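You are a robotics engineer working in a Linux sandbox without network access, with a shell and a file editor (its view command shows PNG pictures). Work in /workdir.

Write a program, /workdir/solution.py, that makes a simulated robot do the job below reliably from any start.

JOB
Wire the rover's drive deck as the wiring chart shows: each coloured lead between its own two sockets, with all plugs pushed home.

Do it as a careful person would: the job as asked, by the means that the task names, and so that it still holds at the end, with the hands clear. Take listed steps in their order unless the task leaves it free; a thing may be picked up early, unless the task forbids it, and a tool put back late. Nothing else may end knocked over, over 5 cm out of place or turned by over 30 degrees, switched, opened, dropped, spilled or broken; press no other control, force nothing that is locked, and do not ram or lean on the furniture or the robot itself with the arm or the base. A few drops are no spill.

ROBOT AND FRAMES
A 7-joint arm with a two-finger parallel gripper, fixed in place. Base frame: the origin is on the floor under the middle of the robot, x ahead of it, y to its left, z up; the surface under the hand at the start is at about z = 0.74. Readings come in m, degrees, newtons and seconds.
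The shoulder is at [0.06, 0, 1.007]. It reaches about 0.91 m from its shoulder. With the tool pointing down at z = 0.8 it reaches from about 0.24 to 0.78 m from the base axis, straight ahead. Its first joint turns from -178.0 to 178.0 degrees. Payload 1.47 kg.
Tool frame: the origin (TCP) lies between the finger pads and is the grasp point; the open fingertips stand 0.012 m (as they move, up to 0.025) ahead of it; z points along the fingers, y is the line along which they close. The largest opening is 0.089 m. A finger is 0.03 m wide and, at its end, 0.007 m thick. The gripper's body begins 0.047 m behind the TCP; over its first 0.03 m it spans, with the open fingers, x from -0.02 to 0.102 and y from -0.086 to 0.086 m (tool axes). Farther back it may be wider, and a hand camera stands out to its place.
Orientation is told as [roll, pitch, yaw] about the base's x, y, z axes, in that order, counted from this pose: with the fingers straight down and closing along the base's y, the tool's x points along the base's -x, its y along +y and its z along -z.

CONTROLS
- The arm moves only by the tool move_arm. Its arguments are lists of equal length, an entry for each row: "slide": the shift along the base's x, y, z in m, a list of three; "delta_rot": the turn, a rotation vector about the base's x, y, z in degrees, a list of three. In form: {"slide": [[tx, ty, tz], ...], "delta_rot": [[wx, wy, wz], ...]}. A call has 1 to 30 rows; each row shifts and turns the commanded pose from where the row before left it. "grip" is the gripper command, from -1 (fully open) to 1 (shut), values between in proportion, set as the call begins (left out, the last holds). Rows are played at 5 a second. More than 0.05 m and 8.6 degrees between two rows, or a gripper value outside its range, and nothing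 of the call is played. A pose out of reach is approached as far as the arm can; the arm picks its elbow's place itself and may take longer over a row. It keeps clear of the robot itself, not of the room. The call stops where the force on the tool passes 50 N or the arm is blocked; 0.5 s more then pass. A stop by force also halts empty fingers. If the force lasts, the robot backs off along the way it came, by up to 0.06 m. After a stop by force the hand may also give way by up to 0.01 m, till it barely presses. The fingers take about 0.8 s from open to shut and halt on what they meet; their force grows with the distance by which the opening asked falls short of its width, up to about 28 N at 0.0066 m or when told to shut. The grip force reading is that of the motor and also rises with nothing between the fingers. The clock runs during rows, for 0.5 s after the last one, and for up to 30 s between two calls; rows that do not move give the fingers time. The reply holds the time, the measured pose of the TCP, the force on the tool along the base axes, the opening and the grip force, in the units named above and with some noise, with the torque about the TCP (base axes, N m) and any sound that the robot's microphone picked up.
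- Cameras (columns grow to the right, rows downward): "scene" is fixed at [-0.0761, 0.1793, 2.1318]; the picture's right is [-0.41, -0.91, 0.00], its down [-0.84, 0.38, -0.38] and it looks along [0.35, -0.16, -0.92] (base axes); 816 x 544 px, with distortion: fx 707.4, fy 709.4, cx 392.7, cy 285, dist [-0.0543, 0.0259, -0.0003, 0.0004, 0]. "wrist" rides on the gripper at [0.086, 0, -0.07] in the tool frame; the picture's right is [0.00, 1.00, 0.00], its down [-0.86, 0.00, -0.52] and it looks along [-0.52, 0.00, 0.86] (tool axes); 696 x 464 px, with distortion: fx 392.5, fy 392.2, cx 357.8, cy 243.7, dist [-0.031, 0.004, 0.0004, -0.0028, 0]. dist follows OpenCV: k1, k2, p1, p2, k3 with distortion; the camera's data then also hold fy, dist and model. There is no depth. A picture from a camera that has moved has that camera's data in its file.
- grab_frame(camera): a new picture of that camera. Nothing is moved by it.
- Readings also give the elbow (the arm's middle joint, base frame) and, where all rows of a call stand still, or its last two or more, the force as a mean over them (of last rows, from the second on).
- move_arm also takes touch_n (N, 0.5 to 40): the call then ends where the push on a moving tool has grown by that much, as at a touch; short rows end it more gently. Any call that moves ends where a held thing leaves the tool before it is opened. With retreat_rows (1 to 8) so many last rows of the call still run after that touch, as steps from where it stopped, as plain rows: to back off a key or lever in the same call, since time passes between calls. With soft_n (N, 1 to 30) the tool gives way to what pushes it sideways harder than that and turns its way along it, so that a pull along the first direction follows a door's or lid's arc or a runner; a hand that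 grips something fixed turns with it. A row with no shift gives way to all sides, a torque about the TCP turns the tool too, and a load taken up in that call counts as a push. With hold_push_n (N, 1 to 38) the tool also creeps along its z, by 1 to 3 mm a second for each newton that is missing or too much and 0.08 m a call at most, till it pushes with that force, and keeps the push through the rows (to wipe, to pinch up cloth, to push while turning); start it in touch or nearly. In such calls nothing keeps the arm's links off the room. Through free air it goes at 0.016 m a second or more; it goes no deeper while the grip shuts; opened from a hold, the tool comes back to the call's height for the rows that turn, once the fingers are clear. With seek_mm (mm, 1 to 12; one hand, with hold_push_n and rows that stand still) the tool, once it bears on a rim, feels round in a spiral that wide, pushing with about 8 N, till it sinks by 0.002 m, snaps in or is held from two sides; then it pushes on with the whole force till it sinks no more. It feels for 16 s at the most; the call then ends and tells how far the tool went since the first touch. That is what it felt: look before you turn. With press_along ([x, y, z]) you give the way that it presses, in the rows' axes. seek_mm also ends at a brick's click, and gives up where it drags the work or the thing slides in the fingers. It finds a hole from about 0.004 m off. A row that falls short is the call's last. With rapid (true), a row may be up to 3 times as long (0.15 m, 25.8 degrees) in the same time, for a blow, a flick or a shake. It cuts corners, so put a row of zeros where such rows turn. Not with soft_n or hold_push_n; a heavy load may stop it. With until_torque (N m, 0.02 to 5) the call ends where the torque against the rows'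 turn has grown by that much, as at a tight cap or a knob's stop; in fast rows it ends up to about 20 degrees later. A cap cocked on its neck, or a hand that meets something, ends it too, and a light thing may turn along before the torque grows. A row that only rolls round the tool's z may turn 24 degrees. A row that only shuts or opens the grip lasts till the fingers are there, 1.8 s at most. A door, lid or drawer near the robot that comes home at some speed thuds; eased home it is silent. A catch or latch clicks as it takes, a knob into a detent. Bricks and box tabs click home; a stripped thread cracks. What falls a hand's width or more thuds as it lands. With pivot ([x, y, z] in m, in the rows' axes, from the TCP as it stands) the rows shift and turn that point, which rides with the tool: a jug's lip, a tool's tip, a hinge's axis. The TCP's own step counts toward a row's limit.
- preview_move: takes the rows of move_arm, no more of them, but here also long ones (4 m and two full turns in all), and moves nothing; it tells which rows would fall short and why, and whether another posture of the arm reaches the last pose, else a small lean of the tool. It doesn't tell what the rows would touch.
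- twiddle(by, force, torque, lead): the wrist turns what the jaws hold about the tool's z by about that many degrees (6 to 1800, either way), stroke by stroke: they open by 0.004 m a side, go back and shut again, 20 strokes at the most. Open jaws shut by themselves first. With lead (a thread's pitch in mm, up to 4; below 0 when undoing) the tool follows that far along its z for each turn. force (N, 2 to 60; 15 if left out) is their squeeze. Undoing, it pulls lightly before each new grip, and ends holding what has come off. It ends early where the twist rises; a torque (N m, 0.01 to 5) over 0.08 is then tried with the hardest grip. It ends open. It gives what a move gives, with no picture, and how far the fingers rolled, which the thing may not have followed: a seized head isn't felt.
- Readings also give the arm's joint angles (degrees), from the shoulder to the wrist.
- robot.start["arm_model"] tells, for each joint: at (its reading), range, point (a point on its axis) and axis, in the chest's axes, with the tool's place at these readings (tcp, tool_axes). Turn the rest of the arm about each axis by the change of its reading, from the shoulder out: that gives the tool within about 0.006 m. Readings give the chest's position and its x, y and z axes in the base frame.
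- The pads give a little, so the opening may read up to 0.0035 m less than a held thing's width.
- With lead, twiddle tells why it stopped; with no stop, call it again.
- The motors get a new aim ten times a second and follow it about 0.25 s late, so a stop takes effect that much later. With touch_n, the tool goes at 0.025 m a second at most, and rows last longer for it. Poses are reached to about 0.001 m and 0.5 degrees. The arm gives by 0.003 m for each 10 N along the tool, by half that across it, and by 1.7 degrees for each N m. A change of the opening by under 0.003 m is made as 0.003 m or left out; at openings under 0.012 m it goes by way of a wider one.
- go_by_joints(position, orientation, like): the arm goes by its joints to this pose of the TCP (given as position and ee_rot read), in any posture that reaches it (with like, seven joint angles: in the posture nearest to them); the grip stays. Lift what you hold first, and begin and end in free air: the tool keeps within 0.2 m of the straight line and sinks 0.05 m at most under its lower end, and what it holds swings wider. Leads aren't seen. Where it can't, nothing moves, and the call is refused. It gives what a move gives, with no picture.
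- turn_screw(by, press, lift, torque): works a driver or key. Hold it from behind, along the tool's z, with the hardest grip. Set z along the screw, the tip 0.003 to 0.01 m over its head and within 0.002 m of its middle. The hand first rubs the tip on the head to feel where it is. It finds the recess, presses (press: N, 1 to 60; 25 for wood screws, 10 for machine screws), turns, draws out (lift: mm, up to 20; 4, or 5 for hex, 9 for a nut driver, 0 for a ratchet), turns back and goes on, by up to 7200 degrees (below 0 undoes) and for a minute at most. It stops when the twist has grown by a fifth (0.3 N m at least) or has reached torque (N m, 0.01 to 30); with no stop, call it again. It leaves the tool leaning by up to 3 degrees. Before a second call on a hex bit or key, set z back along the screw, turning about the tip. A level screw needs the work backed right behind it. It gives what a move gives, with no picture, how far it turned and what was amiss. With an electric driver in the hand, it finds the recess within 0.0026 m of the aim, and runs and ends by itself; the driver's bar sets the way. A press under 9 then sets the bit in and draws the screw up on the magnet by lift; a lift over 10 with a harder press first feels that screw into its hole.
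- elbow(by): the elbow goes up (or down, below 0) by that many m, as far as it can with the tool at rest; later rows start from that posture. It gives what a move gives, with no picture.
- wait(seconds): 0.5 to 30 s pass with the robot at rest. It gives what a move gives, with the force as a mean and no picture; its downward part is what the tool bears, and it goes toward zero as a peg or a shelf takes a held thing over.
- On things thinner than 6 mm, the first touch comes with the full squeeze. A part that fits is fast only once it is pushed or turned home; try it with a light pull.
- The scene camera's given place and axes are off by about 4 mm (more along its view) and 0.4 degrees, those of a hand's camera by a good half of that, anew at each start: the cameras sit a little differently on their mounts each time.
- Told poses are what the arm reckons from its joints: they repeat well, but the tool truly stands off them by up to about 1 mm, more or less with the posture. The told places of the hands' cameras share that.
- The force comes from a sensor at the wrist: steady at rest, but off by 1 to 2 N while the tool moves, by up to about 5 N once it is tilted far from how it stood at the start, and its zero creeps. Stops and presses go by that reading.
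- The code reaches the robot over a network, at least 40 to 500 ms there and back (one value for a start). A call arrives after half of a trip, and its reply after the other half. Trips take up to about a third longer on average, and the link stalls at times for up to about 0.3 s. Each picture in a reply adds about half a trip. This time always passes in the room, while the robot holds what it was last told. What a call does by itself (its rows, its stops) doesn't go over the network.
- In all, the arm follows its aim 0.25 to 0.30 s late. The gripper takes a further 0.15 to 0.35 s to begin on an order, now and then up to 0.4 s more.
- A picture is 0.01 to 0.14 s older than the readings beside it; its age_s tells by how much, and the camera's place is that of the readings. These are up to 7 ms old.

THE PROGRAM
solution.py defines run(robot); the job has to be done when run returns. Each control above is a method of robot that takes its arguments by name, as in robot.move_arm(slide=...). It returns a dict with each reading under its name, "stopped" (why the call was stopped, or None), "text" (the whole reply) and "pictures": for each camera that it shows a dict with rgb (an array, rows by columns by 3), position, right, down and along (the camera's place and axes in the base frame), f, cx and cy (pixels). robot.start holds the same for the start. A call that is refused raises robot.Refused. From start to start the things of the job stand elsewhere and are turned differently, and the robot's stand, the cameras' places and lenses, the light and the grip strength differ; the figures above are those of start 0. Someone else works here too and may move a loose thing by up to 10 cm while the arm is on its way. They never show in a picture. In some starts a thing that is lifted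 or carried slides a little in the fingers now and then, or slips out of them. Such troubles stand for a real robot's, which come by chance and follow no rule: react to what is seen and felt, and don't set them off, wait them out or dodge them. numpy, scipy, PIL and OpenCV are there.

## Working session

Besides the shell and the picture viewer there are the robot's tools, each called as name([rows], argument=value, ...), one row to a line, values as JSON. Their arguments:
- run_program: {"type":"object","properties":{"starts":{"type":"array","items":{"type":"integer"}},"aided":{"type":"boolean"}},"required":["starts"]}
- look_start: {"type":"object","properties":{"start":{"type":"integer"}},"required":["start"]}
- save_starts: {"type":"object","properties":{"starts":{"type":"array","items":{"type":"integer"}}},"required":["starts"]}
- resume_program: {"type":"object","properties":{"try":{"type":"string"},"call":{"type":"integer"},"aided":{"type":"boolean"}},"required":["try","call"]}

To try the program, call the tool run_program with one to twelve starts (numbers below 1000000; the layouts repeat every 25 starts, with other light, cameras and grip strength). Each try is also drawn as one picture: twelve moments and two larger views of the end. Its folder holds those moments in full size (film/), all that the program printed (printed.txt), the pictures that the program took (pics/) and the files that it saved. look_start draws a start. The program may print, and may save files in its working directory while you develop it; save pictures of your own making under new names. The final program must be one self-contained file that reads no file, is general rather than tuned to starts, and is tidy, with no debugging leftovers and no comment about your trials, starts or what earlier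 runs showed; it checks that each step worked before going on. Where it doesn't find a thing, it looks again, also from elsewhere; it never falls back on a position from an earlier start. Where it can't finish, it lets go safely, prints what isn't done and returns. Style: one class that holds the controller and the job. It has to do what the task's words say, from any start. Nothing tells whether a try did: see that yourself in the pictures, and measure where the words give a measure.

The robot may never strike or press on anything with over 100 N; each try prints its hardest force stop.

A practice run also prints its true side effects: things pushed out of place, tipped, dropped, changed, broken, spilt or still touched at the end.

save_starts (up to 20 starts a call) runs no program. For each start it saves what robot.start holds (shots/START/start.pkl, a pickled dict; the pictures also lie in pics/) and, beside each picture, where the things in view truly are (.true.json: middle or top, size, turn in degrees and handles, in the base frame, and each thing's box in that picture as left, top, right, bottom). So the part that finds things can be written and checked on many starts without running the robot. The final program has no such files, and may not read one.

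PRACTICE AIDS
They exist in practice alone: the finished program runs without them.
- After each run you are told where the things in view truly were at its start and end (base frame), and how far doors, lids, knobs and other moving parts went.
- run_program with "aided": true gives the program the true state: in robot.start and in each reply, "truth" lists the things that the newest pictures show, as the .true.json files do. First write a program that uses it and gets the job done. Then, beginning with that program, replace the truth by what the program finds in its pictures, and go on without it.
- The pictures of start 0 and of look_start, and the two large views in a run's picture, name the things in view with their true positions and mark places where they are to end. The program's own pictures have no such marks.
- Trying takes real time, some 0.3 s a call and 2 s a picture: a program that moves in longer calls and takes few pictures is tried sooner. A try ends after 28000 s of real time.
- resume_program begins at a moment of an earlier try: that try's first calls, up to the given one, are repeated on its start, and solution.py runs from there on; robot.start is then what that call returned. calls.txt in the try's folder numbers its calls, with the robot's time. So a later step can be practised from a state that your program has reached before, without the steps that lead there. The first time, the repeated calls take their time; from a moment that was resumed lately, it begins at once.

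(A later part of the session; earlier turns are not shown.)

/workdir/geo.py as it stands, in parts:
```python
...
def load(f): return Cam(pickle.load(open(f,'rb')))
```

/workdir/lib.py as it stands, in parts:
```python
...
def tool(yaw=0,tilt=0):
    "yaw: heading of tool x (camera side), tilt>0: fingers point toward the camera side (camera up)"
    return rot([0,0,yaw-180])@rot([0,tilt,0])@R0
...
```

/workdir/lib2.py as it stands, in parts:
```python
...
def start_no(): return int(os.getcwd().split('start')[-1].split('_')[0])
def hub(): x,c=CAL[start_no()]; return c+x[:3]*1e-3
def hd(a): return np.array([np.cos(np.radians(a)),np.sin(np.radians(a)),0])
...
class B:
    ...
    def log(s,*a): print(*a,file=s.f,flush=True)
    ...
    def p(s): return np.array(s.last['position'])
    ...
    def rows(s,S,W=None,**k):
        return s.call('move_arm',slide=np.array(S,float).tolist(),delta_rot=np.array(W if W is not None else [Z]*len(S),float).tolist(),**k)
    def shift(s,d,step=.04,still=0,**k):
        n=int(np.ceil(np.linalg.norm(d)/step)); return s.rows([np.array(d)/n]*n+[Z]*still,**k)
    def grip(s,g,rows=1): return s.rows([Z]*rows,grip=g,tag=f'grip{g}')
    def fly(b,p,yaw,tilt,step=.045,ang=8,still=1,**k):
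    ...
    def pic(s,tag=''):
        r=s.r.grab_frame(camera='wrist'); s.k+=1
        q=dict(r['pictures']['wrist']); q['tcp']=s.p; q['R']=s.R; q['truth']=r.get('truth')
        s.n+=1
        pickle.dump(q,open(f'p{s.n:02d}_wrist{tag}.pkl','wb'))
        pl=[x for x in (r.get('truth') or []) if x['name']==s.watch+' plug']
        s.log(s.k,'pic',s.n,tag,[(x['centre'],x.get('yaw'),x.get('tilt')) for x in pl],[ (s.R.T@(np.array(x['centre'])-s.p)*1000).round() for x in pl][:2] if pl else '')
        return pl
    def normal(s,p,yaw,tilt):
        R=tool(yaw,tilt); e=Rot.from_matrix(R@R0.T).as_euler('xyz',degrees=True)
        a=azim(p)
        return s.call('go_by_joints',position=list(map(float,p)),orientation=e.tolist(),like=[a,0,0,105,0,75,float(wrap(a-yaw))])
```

View /workdir/v/m.png

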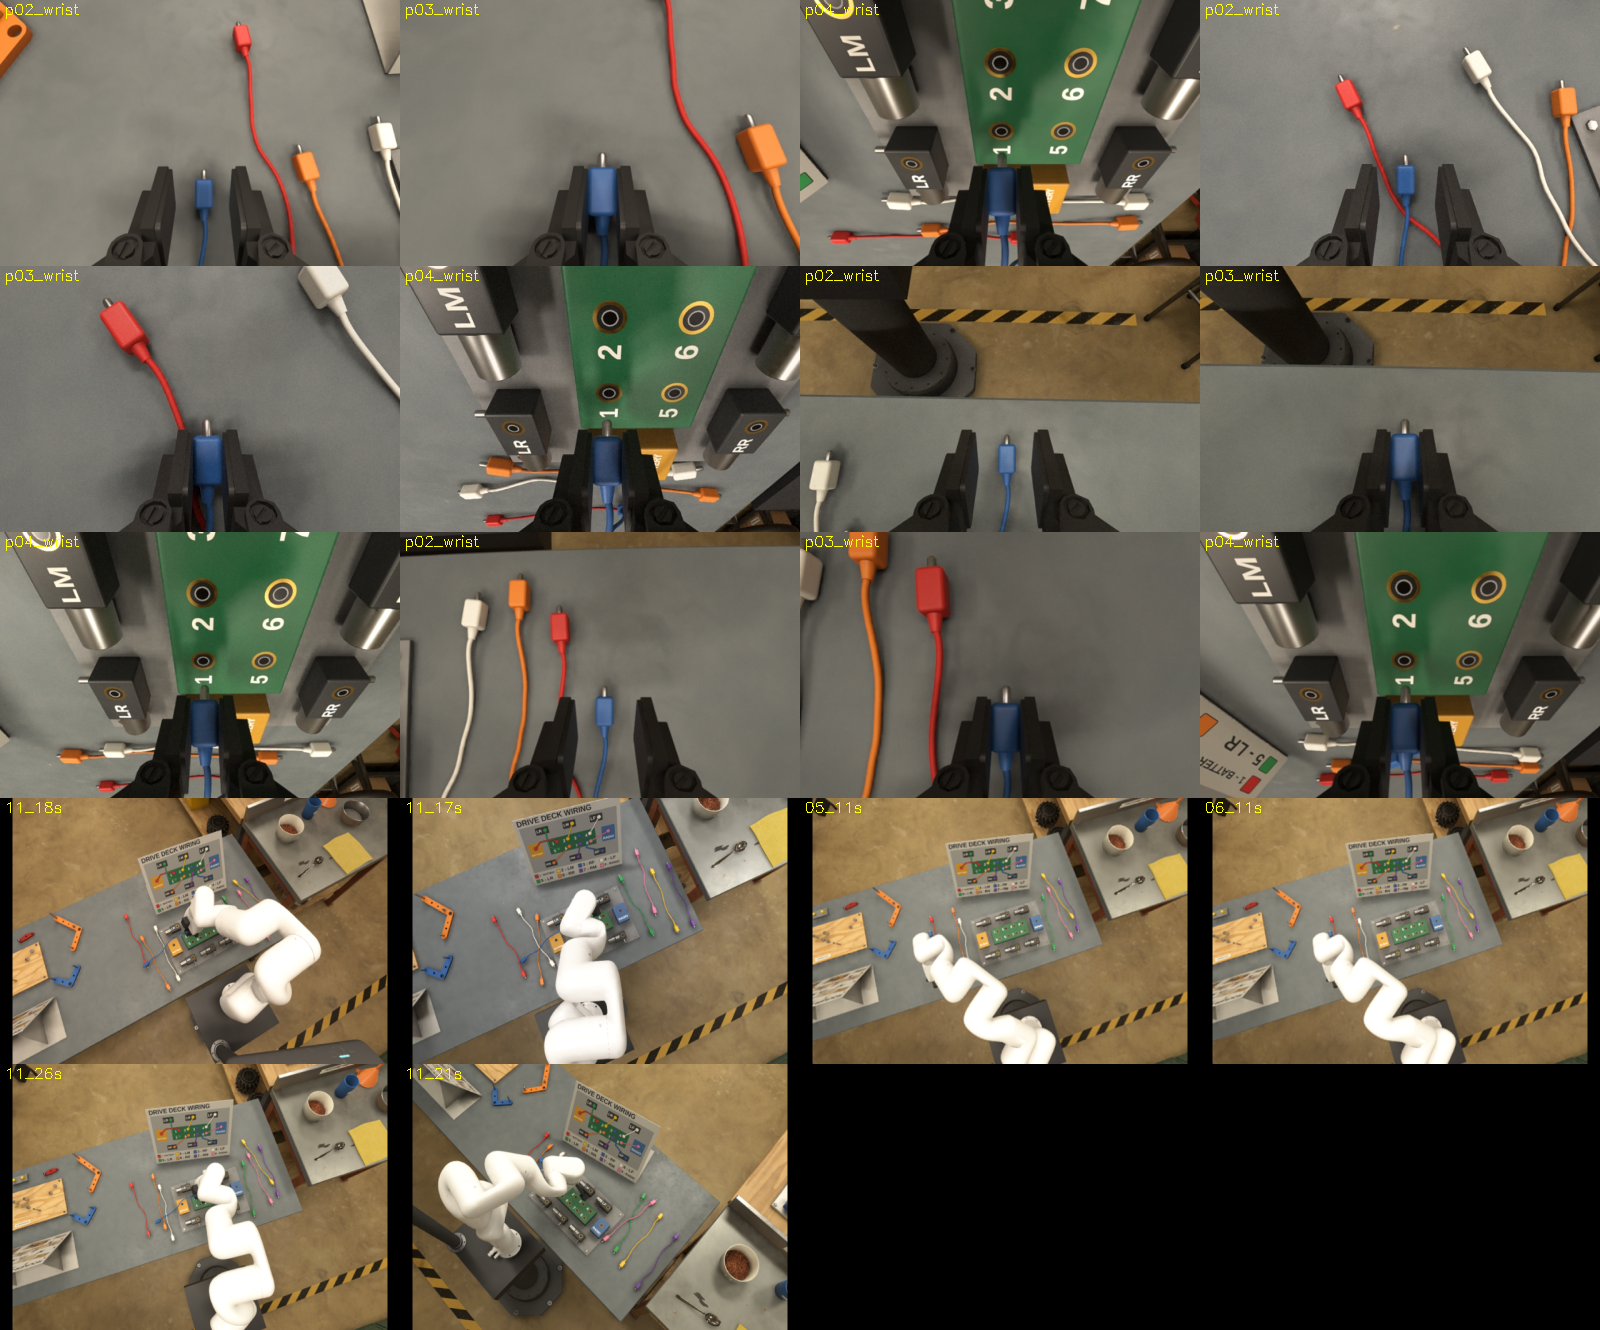

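```bash
cd /workdir; cat > solution.py <<'E'
import sys
sys.path.insert(0,'/workdir')
from lib2 import *
def run(robot):
    b=B(robot); H=hub(); S=H+[.02,.0645,0]
    a={7:30,9:40,15:30,18:40}[start_no()]
    pl=b.pic(); c=np.array(min(pl,key=lambda x:np.linalg.norm(np.array(x['centre'])-b.p))['centre'])
    f=hd(-90); ax=f*np.sin(np.radians(a))-np.array([0,0,1])*np.cos(np.radians(a))
    ball=c+.0205*ax
    b.log('ball-socket',ball-S)
    b.shift(S+[0,0,.005]-ball,still=1); b.pic()
    b.rows([Z]*3,hold_push_n=6,press_along=[0,0,-1],tag='press'); b.pic()
    b.rows([Z]*5,hold_push_n=6,press_along=[0,0,-1],grip=.71,tag='press'); b.pic()
    for i in range(7):
        b.rows([f*.002]*2+[Z]*2,hold_push_n=6,press_along=[0,0,-1],tag='swivel'); b.pic()
E
```

```text
(no output)
```

resume_program(try="010_start15", call=11, aided=true)

```text
start 15: the program ran to its end; ended at 33 s after 21 calls; force stops 0; side effects: drive blue lead b is still touched; picture: runs/011_start15/film.png
truly, at the start (base frame, m): red lead middle [0.528, 0.316, 0.744]; red plug middle [0.391, 0.316, 0.748], turned -90.0 degrees; red plug middle [0.665, 0.316, 0.748], turned -90.0 degrees; yellow lead middle [0.446, -0.366, 0.745]; yellow plug middle [0.324, -0.428, 0.748], turned -61.0 degrees; yellow plug middle [0.572, -0.312, 0.748], turned -69.0 degrees; blue lead middle [0.373, 0.404, 0.744]; blue plug middle [0.238, 0.424, 0.748], turned -99.0 degrees; blue plug middle [0.508, 0.383, 0.748], turned -99.0 degrees; white lead middle [0.396, 0.206, 0.744]; white plug middle [0.259, 0.204, 0.748], turned -89.0 degrees; white plug middle [0.534, 0.201, 0.748], turned -96.0 degrees; green lead middle [0.377, -0.221, 0.744]; green plug middle [0.242, -0.238,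 0.748], turned -83.0 degrees; green plug middle [0.513, -0.205, 0.748], turned -83.0 degrees; orange lead middle [0.381, 0.274, 0.744]
truly, at the end (base frame, m): red lead middle [0.528, 0.316, 0.744]; red plug middle [0.391, 0.316, 0.748], turned -90.0 degrees; red plug middle [0.665, 0.316, 0.748], turned -90.0 degrees; yellow lead middle [0.446, -0.366, 0.745]; yellow plug middle [0.572, -0.312, 0.748], turned -69.0 degrees; blue lead middle [0.404, 0.154, 0.809]; blue plug middle [0.386, 0.277, 0.754], turned -171.0 degrees; blue plug middle [0.416, 0.051, 0.795], turned -180.0 degrees; white lead middle [0.396, 0.206, 0.744]; white plug middle [0.259, 0.204, 0.748], turned -89.0 degrees; white plug middle [0.534, 0.201, 0.748], turned -96.0 degrees; green plug middle [0.242, -0.238, 0.748], turned -83.0 degrees; green plug middle [0.513, -0.205, 0.748], turned -83.0 degrees; orange lead middle [0.381, 0.274, 0.744]; orange plug middle [0.245, 0.264, 0.748], turned -86.0 degrees; orange plug middle [0.517, 0.285, 0.748], turned -86.0 degrees
```

```bash
cd /workdir; d=$(ls -d runs/* | tail -1); echo $d; sed 's/joints allow.*0\]//' $d/log.txt | cut -c1-220
```

```text
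runs/011_start15
1 pic 1  [([0.384, 0.315, 0.768], -170.0, 71), ([0.414, 0.075, 0.811], -180.0, 30)] [array([-224.,   31.,  129.]), array([-4.,  1., 25.])]
ball-socket [-0.0012 -0.      0.0211]
2 move t19/3s [0.4166, 0.0657, 0.8183] [-89.9 -15. ] [0.9, 0.8, 0.6] 0.0159 28.0  
3 pic 2  [([0.384, 0.318, 0.767], -170.0, 70), ([0.416, 0.076, 0.795], -180.0, 30)] [array([-231.,   32.,  115.]), array([-4.,  1., 25.])]
4 press t20/3s [0.4167, 0.0656, 0.8164] [-89.8 -15.1] [-2.1, 0.7, 7.6] 0.0159 27.9  
5 pic 3  [([0.384, 0.318, 0.766], -170.0, 70), ([0.416, 0.076, 0.793], -180.0, 30)] [array([-231.,   32.,  114.]), array([-4.,  1., 25.])]
6 press t22/4s [0.4167, 0.0656, 0.8164] [-89.8 -15.1] [-0.3, 0.8, 3.5] 0.0159 17.7  
7 pic 4  [([0.384, 0.318, 0.766], -170.0, 70), ([0.416, 0.076, 0.793], -180.0, 30)] [array([-231.,   32.,  114.]), array([-4.,  1., 25.])]
8 swivel t24/4s [0.4166, 0.0627, 0.8153] [-89.7 -15.3] [0.5, 4.6, 4.8] 0.0159 17.5  
9 pic 5  [([0.384, 0.318, 0.766], -170.0, 74), ([0.416, 0.073, 0.792], -180.0, 30)] [array([-233.,   31.,  115.]), array([-4.,  1., 25.])]
10 swivel t25/3s [0.4163, 0.0613, 0.8157] [-89.5 -15.8] [-0.6, 10.5, 7.0] 0.0159 17.5  
11 pic 6  [([0.385, 0.316, 0.766], -170.0, 76), ([0.416, 0.072, 0.792], -179.0, 29)] [array([-232.,   29.,  117.]), array([-4.,  0., 26.])]
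12 swivel t27/4s [0.4165, 0.0578, 0.8164] [-89.5 -15.9] [-1.0, 12.0, 6.8] 0.0159 17.9  
13 pic 7  [([0.387, 0.307, 0.767], -170.0, 75), ([0.416, 0.07, 0.793], -179.0, 23)] [array([-226.,   28.,  116.]), array([-5.,  0., 26.])]
14 swivel t28/5s [0.4166, 0.054, 0.8173] [-89.5 -15.9] [0.3, 10.4, 6.6] 0.0159 17.3  
15 pic 8  [([0.389, 0.298, 0.768], -171.0, 71), ([0.416, 0.067, 0.795], -179.0, 16)] [array([-221.,   25.,  114.]), array([-6.,  1., 25.])]
16 swivel t30/5s [0.4172, 0.0457, 0.8182] [-89.8 -15.3] [0.5, 2.8, 5.6] 0.0159 17.2  
17 pic 9  [([0.386, 0.277, 0.754], -171.0, 58), ([0.416, 0.059, 0.795], -180.0, 13)] [array([-206.,   30.,  123.]), array([-7.,  1., 26.])]
18 swivel t32/5s [0.4173, 0.0415, 0.8179] [-89.9 -15.2] [1.1, 2.7, 5.2] 0.0159 17.4  
19 pic 10  [([0.386, 0.277, 0.754], -171.0, 59), ([0.417, 0.055, 0.795], -180.0, 13)] [array([-211.,   31.,  123.]), array([-7.,  0., 26.])]
20 swivel t33/3s [0.4171, 0.0372, 0.818] [-89.9 -15.2] [0.6, 1.7, 5.5] 0.0159 16.8  
21 pic 11  [([0.386, 0.277, 0.754], -171.0, 60), ([0.416, 0.051, 0.795], -180.0, 13)] [array([-215.,   31.,  125.]), array([-7.,  1., 26.])]
```

```bash
cd /workdir; cat > crop.py <<'E'
import sys,cv2,pickle,numpy as np
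out=sys.argv[1]; x0,y0,x1,y1,z,cols=map(int,sys.argv[2:8]); ims=[]
for f in sys.argv[8:]:
    im=pickle.load(open(f,'rb'))['rgb'][:,:,::-1] if f.endswith('pkl') else cv2.imread(f)
    im=cv2.resize(im[y0:y1,x0:x1],None,fx=z,fy=z,interpolation=cv2.INTER_CUBIC); cv2.putText(im,f.split('/')[-1][:3],(4,14),0,.5,(0,255,255),1); ims.append(im)
while len(ims)%cols: ims.append(ims[0]*0)
cv2.imwrite(out,np.vstack([np.hstack(ims[i:i+cols]) for i in range(0,len(ims),cols)]))
E
python3 crop.py v/m.png 310 220 400 420 3 6 runs/011_start15/p*.pkl
```

```text
(no output)
```

View /workdir/v/m.png

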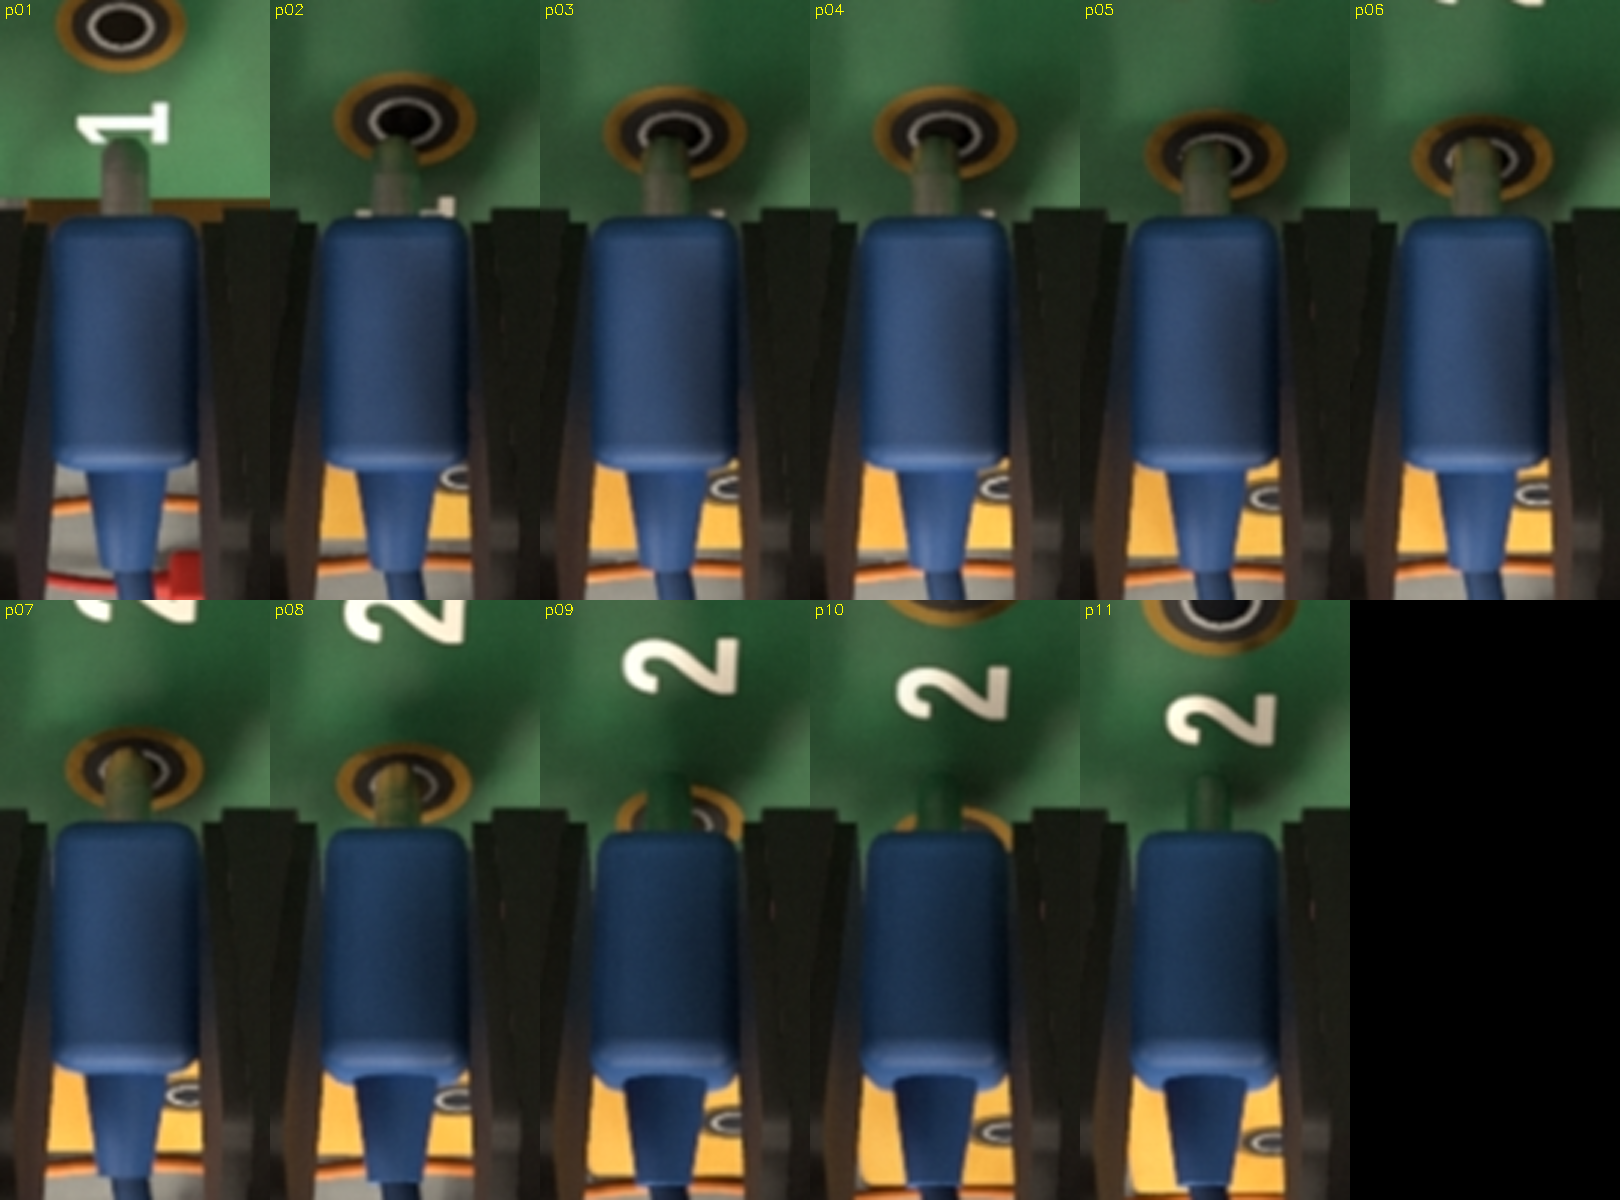

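```bash
cd /workdir; cat > solution.py <<'E'
import sys
sys.path.insert(0,'/workdir')
from lib2 import *
def run(robot):
    b=B(robot); H=hub(); S=H+[.02,.0645,0]
    a={7:30,9:40,15:30,18:40}[start_no()]
    pl=b.pic(); c=np.array(min(pl,key=lambda x:np.linalg.norm(np.array(x['centre'])-b.p))['centre'])
    f=hd(-90); ax=f*np.sin(np.radians(a))-np.array([0,0,1])*np.cos(np.radians(a))
    ball=c+.0205*ax
    d=S+[0,0,.005]-ball; d[0]=S[0]-b.p[0]; d[1]-=.0005
    b.shift(d,still=1); b.pic()
    P=13
    b.rows([Z]*5,hold_push_n=8,press_along=[0,0,-1],seek_mm=3,tag='seek'); b.pic()
    b.rows([Z]*5,hold_push_n=P,press_along=[0,0,-1],grip=.71,tag='press'); b.pic()
    for i in range(7):
        b.rows([f*.002]*2+[Z]*2,hold_push_n=P,press_along=[0,0,-1],tag='swivel'); b.pic()
E
sed -i "s/extra=\[l for l in r\['text'\].split('\\\\n') if /extra=[l for l in r['text'].split('\\\\n') if not l.startswith('joints allow') and /" lib2.py; grep -n "extra=" lib2.py | cut -c1-120
```

```text
22:        extra=[l for l in r['text'].split('\n') if not l.startswith('joints allow') and l.split(':')[0] not in ('t','
```

resume_program(try="010_start15", call=11, aided=true)

```text
start 15: the program ran to its end; ended at 40 s after 21 calls; force stops 0; side effects: drive blue lead b is still touched; picture: runs/012_start15/film.png
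truly, at the start (base frame, m): red lead middle [0.528, 0.316, 0.744]; red plug middle [0.391, 0.316, 0.748], turned -90.0 degrees; red plug middle [0.665, 0.316, 0.748], turned -90.0 degrees; yellow lead middle [0.446, -0.366, 0.745]; yellow plug middle [0.324, -0.428, 0.748], turned -61.0 degrees; yellow plug middle [0.572, -0.312, 0.748], turned -69.0 degrees; blue lead middle [0.373, 0.404, 0.744]; blue plug middle [0.238, 0.424, 0.748], turned -99.0 degrees; blue plug middle [0.508, 0.383, 0.748], turned -99.0 degrees; white lead middle [0.396, 0.206, 0.744]; white plug middle [0.259, 0.204, 0.748], turned -89.0 degrees; white plug middle [0.534, 0.201, 0.748], turned -96.0 degrees; green lead middle [0.377, -0.221, 0.744]; green plug middle [0.242, -0.238, 0.748], turned -83.0 degrees; green plug middle [0.513, -0.205, 0.748], turned -83.0 degrees; orange lead middle [0.381, 0.274, 0.744]
truly, at the end (base frame, m): red lead middle [0.528, 0.316, 0.744]; red plug middle [0.391, 0.316, 0.748], turned -90.0 degrees; red plug middle [0.665, 0.316, 0.748], turned -90.0 degrees; yellow lead middle [0.446, -0.366, 0.745]; yellow plug middle [0.572, -0.312, 0.748], turned -69.0 degrees; blue lead middle [0.406, 0.135, 0.81]; blue plug middle [0.394, 0.257, 0.756], turned -175.0 degrees; blue plug middle [0.415, 0.056, 0.791], turned -179.0 degrees; white lead middle [0.396, 0.206, 0.744]; white plug middle [0.259, 0.204, 0.748], turned -89.0 degrees; white plug middle [0.534, 0.201, 0.748], turned -96.0 degrees; green plug middle [0.242, -0.238, 0.748], turned -83.0 degrees; green plug middle [0.513, -0.205, 0.748], turned -83.0 degrees; orange lead middle [0.382, 0.267, 0.744]; orange plug middle [0.245, 0.264, 0.748], turned -90.0 degrees; orange plug middle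 [0.517, 0.284, 0.748], turned -81.0 degrees
```

```bash
cd /workdir; d=$(ls -d runs/* | tail -1); echo $d; cut -c1-260 $d/log.txt;python3 crop.py v/m.png 310 220 400 420 2 11 $d/p*.pkl
```

```text
runs/012_start15
1 pic 1  [([0.384, 0.315, 0.768], -170.0, 71), ([0.414, 0.075, 0.811], -180.0, 30)] [array([-224.,   31.,  129.]), array([-4.,  1., 25.])]
2 move t19/3s [0.4157, 0.0649, 0.8186] [-89.8 -15. ] [0.8, 0.9, 0.7] 0.0159 28.1  
3 pic 2  [([0.384, 0.318, 0.766], -171.0, 71), ([0.415, 0.075, 0.795], -180.0, 30)] [array([-231.,   31.,  116.]), array([-4.,  1., 25.])]
4 seek t26/21s [0.4147, 0.0638, 0.8139] [-89.6 -15.7] [0.2, 1.4, 2.5] 0.0159 27.6 stopped in row 5: it sank and bears again, or is held from two sides; the commanded pose is now the measured one the tool went since the first touch: [-0.0013, -0.0011, -0.0014] 
5 pic 3  [([0.385, 0.319, 0.766], -170.0, 73), ([0.414, 0.074, 0.791], -180.0, 30)] [array([-233.,   29.,  115.]), array([-4.,  1., 25.])]
6 press t28/6s [0.4154, 0.0638, 0.8135] [-89.6 -15.8] [-4.7, 1.5, 13.9] 0.0159 17.7  
7 pic 4  [([0.385, 0.319, 0.766], -170.0, 73), ([0.415, 0.074, 0.79], -180.0, 31)] [array([-233.,   29.,  115.]), array([-3.,  1., 25.])]
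8 swivel t30/3s [0.4153, 0.0634, 0.8134] [-89.2 -16.4] [-1.8, 9.4, 11.9] 0.0159 17.6  
9 pic 5  [([0.385, 0.319, 0.766], -170.0, 74), ([0.415, 0.074, 0.79], -179.0, 30)] [array([-232.,   28.,  117.]), array([-4.,  1., 25.])]
10 swivel t31/5s [0.4153, 0.0618, 0.8135] [-89.  -16.8] [-1.8, 15.0, 12.4] 0.0159 17.5  
11 pic 6  [([0.385, 0.317, 0.766], -171.0, 76), ([0.415, 0.073, 0.791], -179.0, 28)] [array([-231.,   27.,  119.]), array([-4.,  1., 25.])]
12 swivel t33/8s [0.4155, 0.0555, 0.8134] [-89.  -16.7] [-1.9, 10.4, 12.1] 0.0159 14.9  
13 pic 7  [([0.388, 0.301, 0.768], -171.0, 72), ([0.415, 0.069, 0.792], -179.0, 15)] [array([-223.,   24.,  114.]), array([-7.,  1., 24.])]
14 swivel t35/4s [0.4153, 0.0511, 0.8118] [-89.2 -16.5] [-0.6, 7.8, 9.3] 0.0159 15.5  
15 pic 8  [([0.39, 0.279, 0.754], -172.0, 57), ([0.415, 0.066, 0.792], -179.0, 6)] [array([-203.,   23.,  120.]), array([-9.,  1., 23.])]
16 swivel t36/5s [0.4155, 0.047, 0.8108] [-89.2 -16.6] [-1.4, 8.1, 11.8] 0.0159 14.7  
17 pic 9  [([0.391, 0.274, 0.753], -174.0, 62), ([0.415, 0.063, 0.792], -179.0, 3)] [array([-201.,   22.,  120.]), array([-10.,   1.,  23.])]
18 swivel t38/5s [0.4154, 0.0435, 0.8094] [-89.2 -16.6] [-1.5, 9.2, 12.1] 0.0159 14.8  
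19 pic 10  [([0.391, 0.274, 0.753], -174.0, 62), ([0.415, 0.06, 0.791], -179.0, 11)] [array([-205.,   22.,  120.]), array([-11.,   1.,  22.])]
20 swivel t40/4s [0.4157, 0.0394, 0.8075] [-89.1 -16.6] [-1.3, 9.6, 12.0] 0.0159 14.4  
21 pic 11  [([0.394, 0.257, 0.756], -175.0, 65), ([0.415, 0.056, 0.791], -179.0, 22)] [array([-194.,   19.,  111.]), array([-11.,   1.,  21.])]
```

View /workdir/v/m.png

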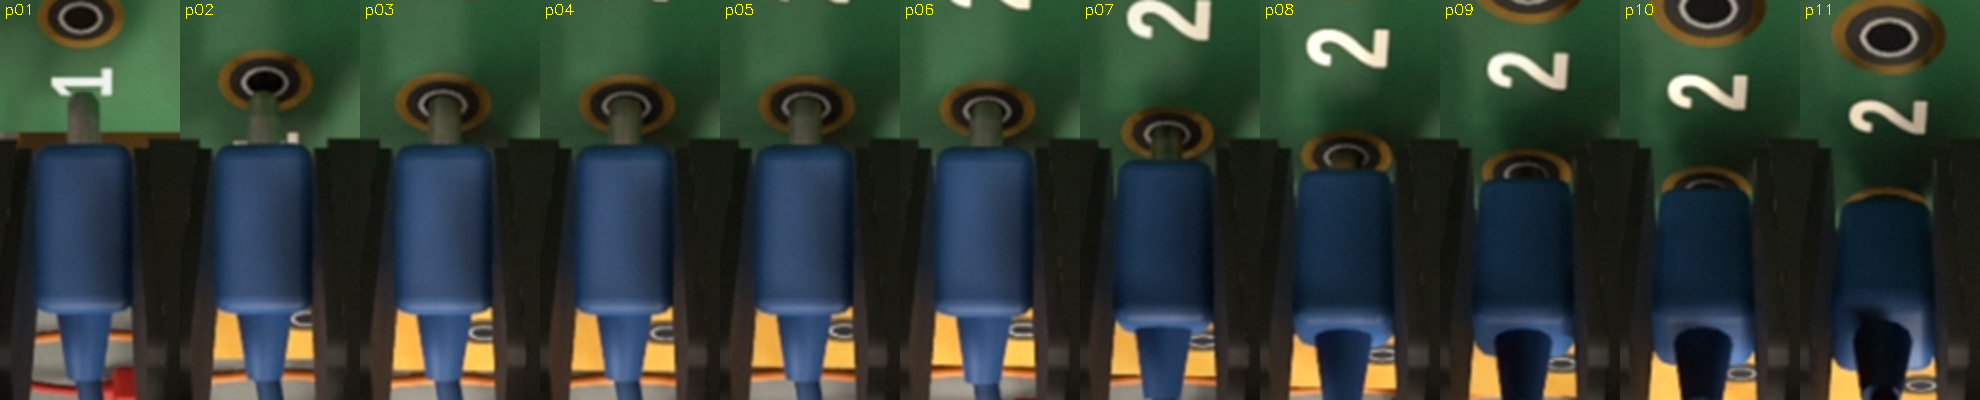

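```bash
cd /workdir; cat > solution.py <<'E'
import sys
sys.path.insert(0,'/workdir')
from lib2 import *
def run(robot):
    b=B(robot); H=hub()
    b.normal([H[0],.33,1.0],60,30)
    pl=b.pic()
    far=start_no() in (15,18)
    pl.sort(key=lambda x:x['centre'][0]); P=pl[-1 if far else 0]
    yaw=P['yaw']+90+(0 if far else 180); c=np.array(P['centre'])
    tilt=45 if start_no() in (7,15) else 35
    th=np.radians(90-tilt); al=.030
    tipt=np.array([-.015+al*np.sin(th)+.007*np.cos(th),0,.0245+al*np.cos(th)-.007*np.sin(th)])
    p=c+.023*hd(yaw)-tool(yaw,tilt)@tipt
    b.fly(p+[0,0,.08],yaw,tilt,grip=.3); b.pic()
    b.fly(p,yaw,tilt); b.grip(1); b.pic()
    b.shift([0,0,.2])
    S=H+[.02,.0645,0]
    b.fly(S+[0,.1,.15],-90,-15)
    b.fly(S+[0,0,.02]-tool(-90,-15)@tipt,-90,-15); pl=b.pic()
    a=75-tilt; c=np.array(min(pl,key=lambda x:np.linalg.norm(np.array(x['centre'])-b.p))['centre'])
    f=hd(-90); ax=f*np.sin(np.radians(a))-np.array([0,0,1])*np.cos(np.radians(a))
    ball=c+.0205*ax
    d=S+[0,0,.005]-ball-f*.002; d[0]=S[0]-b.p[0]
    b.shift(d,still=1); b.pic()
    D=dict(hold_push_n=13,press_along=[0,0,-1])
    b.rows([Z]*2+[f*.001]*5,tag='drag',**D); b.pic()
    b.rows([Z]*5,grip=.71,tag='ease',**D)
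    want={7:.012,9:.016,15:.020,18:.009}[start_no()]
    go=want-(b.p-S)@f
    b.rows([f*go/8]*8+[Z]*2,tag='swivel',**D); b.pic()
    go=want-(b.p-S)@f
    b.rows([f*go/2]*2+[Z]*2,tag='swivel',**D); b.pic()
    b.rows([-f*.002]*2+[Z]*2,tag='relieve',grip=1,**D); b.pic()
    for i in range(6):
        r=b.rows([[0,0,-.002]]*2+[Z],tag='push'); b.pic()
        if 'snap' in r['text'] or r['force'][2]>38: break
    b.rows([[0,0,.002]]*3,tag='unload')
    b.grip(.45); b.pic()
    b.shift([0,0,.1]); b.pic()
    b.fly(S+[0,.1,.2],90,35); b.pic()
    b.log('socket',S)
E
```

```text
(no output)
```

run_program(starts=[7,9,15,18], aided=true)

```text
start 7: the program ran to its end; ended at 53 s after 32 calls; force stops 0; side effects: none; picture: runs/013_start7/film.png
truly, at the start (base frame, m): red lead middle [0.606, 0.334, 0.744]; red plug middle [0.47, 0.32, 0.748], turned -84.0 degrees; red plug middle [0.742, 0.348, 0.748], turned -84.0 degrees; yellow lead middle [0.657, -0.376, 0.744]; yellow plug middle [0.525, -0.411, 0.748], turned -76.0 degrees; yellow plug middle [0.788, -0.336, 0.748], turned -73.0 degrees; blue lead middle [0.528, 0.37, 0.744]; blue plug middle [0.392, 0.368, 0.748], turned -89.0 degrees; blue plug middle [0.665, 0.372, 0.748], turned -89.0 degrees; white lead middle [0.547, 0.2, 0.744]; white plug middle [0.41, 0.201, 0.748], turned -90.0 degrees; white plug middle [0.683, 0.199, 0.748], turned -90.0 degrees; green lead middle [0.535, -0.273, 0.744]; green plug middle [0.399, -0.255, 0.748], turned -97.0 degrees; green plug middle [0.67, -0.291, 0.748], turned -97.0 degrees; orange lead middle [0.614, 0.225, 0.744]
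truly, at the end (base frame, m): red lead middle [0.606, 0.329, 0.744]; red plug middle [0.47, 0.32, 0.748], turned -90.0 degrees; red plug middle [0.741, 0.348, 0.748], turned -82.0 degrees; yellow lead middle [0.657, -0.376, 0.744]; yellow plug middle [0.525, -0.411, 0.748], turned -76.0 degrees; yellow plug middle [0.788, -0.336, 0.748], turned -73.0 degrees; blue lead middle [0.547, 0.105, 0.807]; blue plug middle [0.565, 0.013, 0.787], turned 1.0 degrees; blue plug middle [0.526, 0.227, 0.754], turned 5.0 degrees; white lead middle [0.547, 0.2, 0.744]; white plug middle [0.41, 0.201, 0.748], turned -90.0 degrees; white plug middle [0.683, 0.199, 0.748], turned -90.0 degrees; green lead middle [0.535, -0.273, 0.744]; green plug middle [0.399, -0.255, 0.748], turned -97.0 degrees; green plug middle [0.67, -0.291, 0.748], turned -97.0 degrees; orange lead middle [0.613, 0.221, 0.744]

start 9: the program ran to its end; ended at 47 s after 38 calls; force stops 0; side effects: none; picture: runs/013_start9/film.png
truly, at the start (base frame, m): red lead middle [0.402, 0.246, 0.744]; red plug middle [0.265, 0.24, 0.748], turned -88.0 degrees; red plug middle [0.539, 0.252, 0.748], turned -88.0 degrees; yellow lead middle [0.489, -0.424, 0.744]; yellow plug middle [0.353, -0.431, 0.748], turned -87.0 degrees; yellow plug middle [0.626, -0.417, 0.748], turned -87.0 degrees; blue lead middle [0.479, 0.274, 0.744]; blue plug middle [0.343, 0.279, 0.748], turned -92.0 degrees; blue plug middle [0.616, 0.269, 0.748], turned -92.0 degrees; white lead middle [0.385, 0.141, 0.744]; white plug middle [0.25, 0.16, 0.748], turned -98.0 degrees; white plug middle [0.521, 0.123, 0.748], turned -98.0 degrees; green lead middle [0.512, -0.338, 0.744]; green plug middle [0.38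, -0.37, 0.748], turned -81.0 degrees; green plug middle [0.643, -0.301, 0.748], turned -77.0 degrees; orange lead middle [0.369, 0.199, 0.744]
truly, at the end (base frame, m): red lead middle [0.402, 0.243, 0.744]; red plug middle [0.265, 0.24, 0.748], turned -88.0 degrees; red plug middle [0.539, 0.252, 0.748], turned -81.0 degrees; yellow lead middle [0.489, -0.424, 0.744]; yellow plug middle [0.353, -0.431, 0.748], turned -87.0 degrees; yellow plug middle [0.626, -0.417, 0.748], turned -87.0 degrees; blue lead middle [0.366, 0.078, 0.761]; blue plug middle [0.373, -0.042, 0.781], turned 162.0 degrees; blue plug middle [0.438, 0.186, 0.752], turned -134.0 degrees; white lead middle [0.385, 0.141, 0.744]; white plug middle [0.25, 0.16, 0.748], turned -98.0 degrees; white plug middle [0.521, 0.123, 0.748], turned -98.0 degrees; green lead middle [0.512, -0.338, 0.744]; green plug middle [0.38, -0.37, 0.748], turned -81.0 degrees; green plug middle [0.643, -0.301, 0.748], turned -77.0 degrees; orange lead middle [0.37, 0.2, 0.744]

start 15: the program ran to its end; ended at 45 s after 37 calls; force stops 1, the hardest at 67 N; side effects: none; picture: runs/013_start15/film.png
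truly, at the start (base frame, m): red lead middle [0.528, 0.316, 0.744]; red plug middle [0.391, 0.316, 0.748], turned -90.0 degrees; red plug middle [0.665, 0.316, 0.748], turned -90.0 degrees; yellow lead middle [0.446, -0.366, 0.745]; yellow plug middle [0.324, -0.428, 0.748], turned -61.0 degrees; yellow plug middle [0.572, -0.312, 0.748], turned -69.0 degrees; blue lead middle [0.373, 0.404, 0.744]; blue plug middle [0.238, 0.424, 0.748], turned -99.0 degrees; blue plug middle [0.508, 0.383, 0.748], turned -99.0 degrees; white lead middle [0.396, 0.206, 0.744]; white plug middle [0.259, 0.204, 0.748], turned -89.0 degrees; white plug middle [0.534, 0.201, 0.748], turned -96.0 degrees; green lead middle [0.377, -0.221, 0.744]; green plug middle [0.242, -0.238, 0.748], turned -83.0 degrees; green plug middle [0.513, -0.205, 0.748], turned -83.0 degrees; orange lead middle [0.381, 0.274, 0.744]
truly, at the end (base frame, m): red lead middle [0.528, 0.316, 0.744]; red plug middle [0.391, 0.316, 0.748], turned -90.0 degrees; red plug middle [0.665, 0.316, 0.748], turned -90.0 degrees; yellow lead middle [0.446, -0.366, 0.745]; yellow plug middle [0.572, -0.312, 0.748], turned -69.0 degrees; blue lead middle [0.406, 0.152, 0.813]; blue plug middle [0.391, 0.27, 0.755], turned -175.0 degrees; blue plug middle [0.415, 0.063, 0.788], turned -180.0 degrees; white lead middle [0.396, 0.206, 0.744]; white plug middle [0.259, 0.204, 0.748], turned -89.0 degrees; white plug middle [0.534, 0.201, 0.748], turned -96.0 degrees; green lead middle [0.377, -0.221, 0.744]; green plug middle [0.242, -0.238, 0.748], turned -83.0 degrees; orange lead middle [0.381, 0.272, 0.744]; orange plug middle [0.245, 0.264, 0.748], turned -86.0 degrees; orange plug middle [0.517, 0.285, 0.748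], turned -86.0 degrees

start 18: the program ran to its end; ended at 48 s after 39 calls; force stops 0; side effects: none; picture: runs/013_start18/film.png
truly, at the start (base frame, m): red lead middle [0.474, 0.216, 0.744]; red plug middle [0.339, 0.194, 0.748], turned -82.0 degrees; red plug middle [0.609, 0.236, 0.748], turned -85.0 degrees; yellow lead middle [0.372, -0.516, 0.744]; yellow plug middle [0.235, -0.512, 0.748], turned -92.0 degrees; yellow plug middle [0.508, -0.522, 0.748], turned -92.0 degrees; blue lead middle [0.389, 0.258, 0.744]; blue plug middle [0.257, 0.291, 0.748], turned -99.0 degrees; blue plug middle [0.519, 0.214, 0.748], turned -110.0 degrees; white lead middle [0.46, 0.091, 0.746]; white plug middle [0.326, 0.06, 0.748], turned -76.0 degrees; white plug middle [0.594, 0.115, 0.748], turned -81.0 degrees; green lead middle [0.403, -0.387, 0.744]; green plug middle [0.267, -0.401, 0.748], turned -84.0 degrees; green plug middle [0.539, -0.373, 0.748], turned -84.0 degrees; orange lead middle [0.405, 0.093, 0.744]
truly, at the end (base frame, m): red lead middle [0.472, 0.212, 0.744]; red plug middle [0.337, 0.193, 0.748], turned -82.0 degrees; red plug middle [0.607, 0.236, 0.748], turned -79.0 degrees; yellow lead middle [0.372, -0.516, 0.744]; yellow plug middle [0.235, -0.512, 0.748], turned -92.0 degrees; yellow plug middle [0.508, -0.522, 0.748], turned -92.0 degrees; blue lead middle [0.41, 0.049, 0.794]; blue plug middle [0.39, 0.175, 0.752], turned -169.0 degrees; blue plug middle [0.416, -0.071, 0.788], turned 178.0 degrees; white lead middle [0.46, 0.091, 0.746]; white plug middle [0.326, 0.06, 0.748], turned -76.0 degrees; white plug middle [0.594, 0.115, 0.748], turned -81.0 degrees; green lead middle [0.403, -0.387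, 0.744]; green plug middle [0.267, -0.401, 0.748], turned -84.0 degrees; green plug middle [0.539, -0.373, 0.748], turned -84.0 degrees; orange lead middle [0.405, 0.093, 0.744]
```

```bash
cd /workdir; for s in 7 9 15 18; do echo == $s; python3 - <<E
import re
L=open('runs/013_start$s/log.txt').read().split('\n')
i=[k for k,l in enumerate(L) if ' drag ' in l][0]
for l in L[i:]:
    if ' pic ' in l:
        m=re.findall(r'\(\[([^\]]*)\], ([-\d.]+), (\d+)\)',l); a=re.findall(r'array\(\[([^\]]*)\]',l)
        k=min(range(len(a)),key=lambda j:sum(float(v)**2 for v in a[j].split(','))) if a else None
        if a: print('      ->',m[k][0],'tilt',m[k][2],'hand',a[k].replace(' ',''))
    else: print(l[:150])
E
done
```

```text
== 7
15 drag t30/7s [0.5652, 0.012, 0.8124] [-89.8 -15.4] [-5.0, 4.7, 13.2] 0.0161 27.4  
      -> 0.565, 0.025, 0.79 tilt 31 hand -7.,0.,25.
17 ease t32/4s [0.5653, 0.0118, 0.8123] [-89.5 -15.6] [-5.0, 4.9, 12.9] 0.0161 16.8  
18 swivel t35/8s [0.5655, 0.0097, 0.8121] [-89.  -16.3] [-3.7, 13.1, 12.8] 0.0161 17.5  
      -> 0.565, 0.023, 0.791 tilt 27 hand -7.,0.,24.
20 swivel t37/7s [0.5653, -0.0031, 0.8087] [-89.5 -15.7] [-4.1, 6.9, 11.0] 0.0161 14.9  
      -> 0.565, 0.013, 0.791 tilt 2 hand -11.,0.,21.
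22 relieve t39/3s [0.5653, -0.003, 0.8083] [-89.7 -15.3] [-4.0, 2.4, 12.4] 0.0161 27.8  
      -> 0.565, 0.013, 0.791 tilt 2 hand -11.,0.,21.
24 push t41/4s [0.5654, -0.0027, 0.8045] [-89.9 -15.3] [-4.2, 2.2, 11.7] 0.0161 27.9  heard: snap
      -> 0.565, 0.013, 0.787 tilt 2 hand -11.,0.,21.
26 unload t43/3s [0.5654, -0.0025, 0.8046] [-89.8 -15. ] [-0.4, 2.3, 1.4] 0.0161 27.7  
27 grip0.45 t44/2s [0.5638, -0.0048, 0.8033] [-89.8 -14.9] [-0.6, 0.1, -0.4] 0.0248 0.0  
      -> 0.565, 0.013, 0.787 tilt 2 hand -13.,-1.,20.
29 move t46/1s [0.5641, -0.0042, 0.9038] [-89.8 -14.9] [-0.5, 0.1, -0.5] 0.0248 0.0  
      -> 0.565, 0.013, 0.787 tilt 2 hand 13.,-1.,117.
31 move t52/7s [0.5635, 0.113, 0.9708] [89.8 35.3] [-1.6, -0.3, -0.6] 0.0248 0.0  
      -> 0.565, 0.013, 0.787 tilt 2 hand -188.,2.,92.
socket [0.5645 0.014  0.7722]

== 9
15 drag t24/5s [0.415, -0.033, 0.8097] [-89.8 -15.4] [-2.6, 7.6, 12.7] 0.016 27.8  
      -> 0.415, -0.022, 0.788 tilt 44 hand -5.,-0.,24.
17 ease t26/3s [0.415, -0.033, 0.8097] [-90.  -15.4] [-2.8, 8.1, 12.8] 0.016 17.2  
18 swivel t28/8s [0.4155, -0.0514, 0.8087] [-89.6 -15.6] [-0.9, 8.9, 10.5] 0.016 14.9  
      -> 0.416, -0.035, 0.795 tilt 12 hand -12.,-1.,18.
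20 swivel t30/5s [0.4157, -0.0523, 0.8084] [-89.6 -15.6] [-1.6, 8.1, 12.2] 0.016 14.8  
      -> 0.416, -0.036, 0.795 tilt 9 hand -12.,-0.,17.
22 relieve t32/3s [0.4154, -0.0522, 0.8085] [-90. -15.] [-3.3, 2.9, 14.1] 0.016 27.5  
      -> 0.416, -0.036, 0.795 tilt 9 hand -12.,-1.,17.
24 push t33/2s [0.4154, -0.0523, 0.8084] [-90.  -15.1] [-6.2, 3.0, 24.4] 0.016 27.4  
      -> 0.416, -0.036, 0.795 tilt 9 hand -12.,-1.,17.
26 push t34/3s [0.4156, -0.0525, 0.8083] [-89.9 -15.4] [-10.3, 3.8, 35.6] 0.016 27.9  
      -> 0.416, -0.036, 0.795 tilt 9 hand -12.,-0.,17.
28 push t36/4s [0.4161, -0.0534, 0.8032] [-90.  -15.2] [-9.7, 1.1, 32.7] 0.016 28.1  
      -> 0.416, -0.037, 0.796 tilt 7 hand -14.,0.,11.
30 push t37/2s [0.4161, -0.0534, 0.802] [-89.8 -15.4] [-12.9, 1.6, 40.1] 0.016 27.7  
      -> 0.417, -0.037, 0.796 tilt 7 hand -14.,-1.,10.
32 unload t38/2s [0.416, -0.0532, 0.802] [-89.9 -15. ] [-7.3, 0.1, 25.0] 0.016 27.7  
33 grip0.45 t40/4s [0.4163, -0.0536, 0.8018] [-89.9 -15. ] [-0.2, 0.1, 0.1] 0.025 0.2  
      -> 0.413, -0.03, 0.794 tilt 25 hand -21.,3.,14.
35 move t41/6s [0.4144, -0.0521, 0.8932] [-89.9 -14.9] [0.1, 0.1, 0.1] 0.025 0.0  
      -> 0.373, -0.042, 0.781 tilt 90 hand 19.,42.,111.
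37 move t47/7s [0.4147, 0.0625, 0.9751] [89.9 35.2] [0.2, -0.3, 0.3] 0.025 0.0  
      -> 0.373, -0.042, 0.781 tilt 90 hand -197.,-42.,98.
socket [ 0.414  -0.0362  0.7737]

== 15
14 drag t21/5s [0.4161, 0.0646, 0.8134] [-89.7 -15.3] [-1.4, 6.2, 12.1] 0.0159 27.5  
      -> 0.415, 0.075, 0.79 tilt 33 hand -4.,1.,25.
16 ease t23/4s [0.4162, 0.0646, 0.8133] [-90.  -15.4] [-1.3, 6.5, 12.1] 0.0159 17.5  
17 swivel t26/9s [0.416, 0.0442, 0.8107] [-89.8 -15.7] [-2.0, 6.1, 13.5] 0.0159 14.8  
      -> 0.415, 0.061, 0.793 tilt 9 hand -11.,1.,22.
19 swivel t27/3s [0.416, 0.0439, 0.8105] [-89.7 -15.7] [-2.2, 6.0, 13.5] 0.0159 14.7  
      -> 0.415, 0.06, 0.793 tilt 10 hand -11.,1.,21.
21 relieve t29/4s [0.416, 0.0445, 0.8096] [-89.9 -15. ] [-2.2, -2.6, 12.0] 0.0159 28.3  
      -> 0.415, 0.061, 0.792 tilt 9 hand -11.,1.,21.
23 push t30/3s [0.4163, 0.0449, 0.8084] [-89.8 -15.3] [-5.5, -3.2, 20.2] 0.0159 28.2  
      -> 0.415, 0.061, 0.791 tilt 9 hand -11.,1.,21.
25 push t31/2s [0.4164, 0.0447, 0.8076] [-89.7 -15.5] [-9.2, -3.2, 29.0] 0.0159 27.7  
      -> 0.415, 0.061, 0.79 tilt 10 hand -11.,1.,21.
27 push t33/3s [0.4165, 0.0446, 0.8074] [-89.5 -15.7] [-12.3, -3.1, 36.9] 0.0159 28.1  
      -> 0.415, 0.061, 0.79 tilt 10 hand -11.,1.,21.
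29 push t34/4s [0.4162, 0.0451, 0.8018] [-89.3 -15.2] [0.2, 1.2, 2.1] 0.0159 28.4 stopped in row 3: the force on the tool passed its limit at 67 N (th
      -> 0.415, 0.063, 0.788 tilt 5 hand -14.,1.,18.
31 unload t36/3s [0.416, 0.0451, 0.8019] [-89.8 -15.1] [6.7, 1.8, -14.0] 0.0159 27.7  stops so far: 1, the hardest at 67 N
32 grip0.45 t37/4s [0.416, 0.0451, 0.8019] [-89.8 -15.1] [0.7, 1.0, 0.8] 0.0248 0.0  stops so far: 1, the hardest at 67 N
      -> 0.415, 0.063, 0.788 tilt 4 hand -14.,1.,18.
34 move t39/1s [0.4163, 0.0448, 0.9073] [-89.9 -15.4] [0.9, 1.1, 0.6] 0.0248 0.0  stops so far: 1, the hardest at 67 N
      -> 0.415, 0.063, 0.788 tilt 4 hand 14.,1.,120.
36 move t44/7s [0.417, 0.1648, 0.9724] [90.  34.6] [1.8, 2.0, 1.8] 0.0248 0.1  stops so far: 1, the hardest at 67 N
      -> 0.415, 0.063, 0.788 tilt 4 hand -188.,-4.,94.
socket [0.4152 0.0648 0.7721]

== 18
14 drag t20/6s [0.4166, -0.0864, 0.8117] [-89.9 -15.2] [-4.2, 4.6, 14.8] 0.0159 27.7  
      -> 0.416, -0.073, 0.79 tilt 40 hand -7.,1.,24.
16 ease t22/4s [0.4166, -0.0867, 0.8116] [-89.8 -15.5] [-3.7, 3.5, 12.2] 0.0159 17.4  
17 swivel t25/6s [0.4165, -0.0877, 0.8116] [-89.3 -16.5] [-2.7, 14.8, 13.7] 0.0159 17.5  
      -> 0.416, -0.074, 0.79 tilt 39 hand -7.,0.,25.
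19 swivel t27/6s [0.4163, -0.0967, 0.8118] [-89.5 -16.1] [-2.2, 10.5, 12.0] 0.0159 14.7  
      -> 0.416, -0.08, 0.793 tilt 25 hand -11.,0.,23.
21 relieve t29/3s [0.4163, -0.0964, 0.8118] [-89.8 -15.4] [-3.5, 4.1, 12.8] 0.0159 27.8  
      -> 0.416, -0.08, 0.793 tilt 25 hand -11.,0.,22.
23 push t30/3s [0.4165, -0.0964, 0.8117] [-89.7 -15.5] [-7.0, 5.8, 23.6] 0.0159 27.7  
      -> 0.416, -0.079, 0.793 tilt 25 hand -12.,0.,23.
25 push t32/3s [0.4167, -0.0965, 0.8116] [-89.7 -15.7] [-11.1, 7.3, 34.8] 0.0159 27.9  
      -> 0.416, -0.08, 0.793 tilt 25 hand -11.,0.,22.
27 push t33/3s [0.416, -0.0949, 0.8032] [-89.6 -15.8] [-7.9, 8.6, 24.9] 0.0159 27.5  
      -> 0.415, -0.076, 0.79 tilt 30 hand -15.,1.,18.
29 push t35/3s [0.416, -0.095, 0.8032] [-89.4 -16. ] [-10.5, 10.2, 33.7] 0.0159 27.7  
      -> 0.415, -0.076, 0.79 tilt 30 hand -15.,1.,18.
31 push t37/4s [0.4163, -0.0951, 0.8014] [-89.  -15.7] [-13.7, 10.7, 41.0] 0.0163 28.3  
      -> 0.416, -0.076, 0.79 tilt 29 hand -15.,-0.,16.
33 unload t38/3s [0.4162, -0.0951, 0.8014] [-89.2 -15.6] [-9.1, 7.2, 25.6] 0.0163 27.8  
34 grip0.45 t40/6s [0.4163, -0.0948, 0.8023] [-89.3 -15.6] [-0.2, 0.1, 0.3] 0.0252 0.1  
      -> 0.416, -0.071, 0.788 tilt 44 hand -19.,-0.,20.
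36 move t42/3s [0.4158, -0.0969, 0.8939] [-89.8 -14.8] [-0.1, 0.1, 0.1] 0.0252 0.0  
      -> 0.416, -0.071, 0.788 tilt 44 hand 2.,-0.,109.
38 move t48/6s [0.4164, 0.0146, 0.9724] [89.9 34.6] [-0.1, 0.3, 0.4] 0.0252 0.0  
      -> 0.416, -0.071, 0.788 tilt 44 hand -175.,-1.,103.
socket [ 0.4157 -0.0852  0.7725]
```

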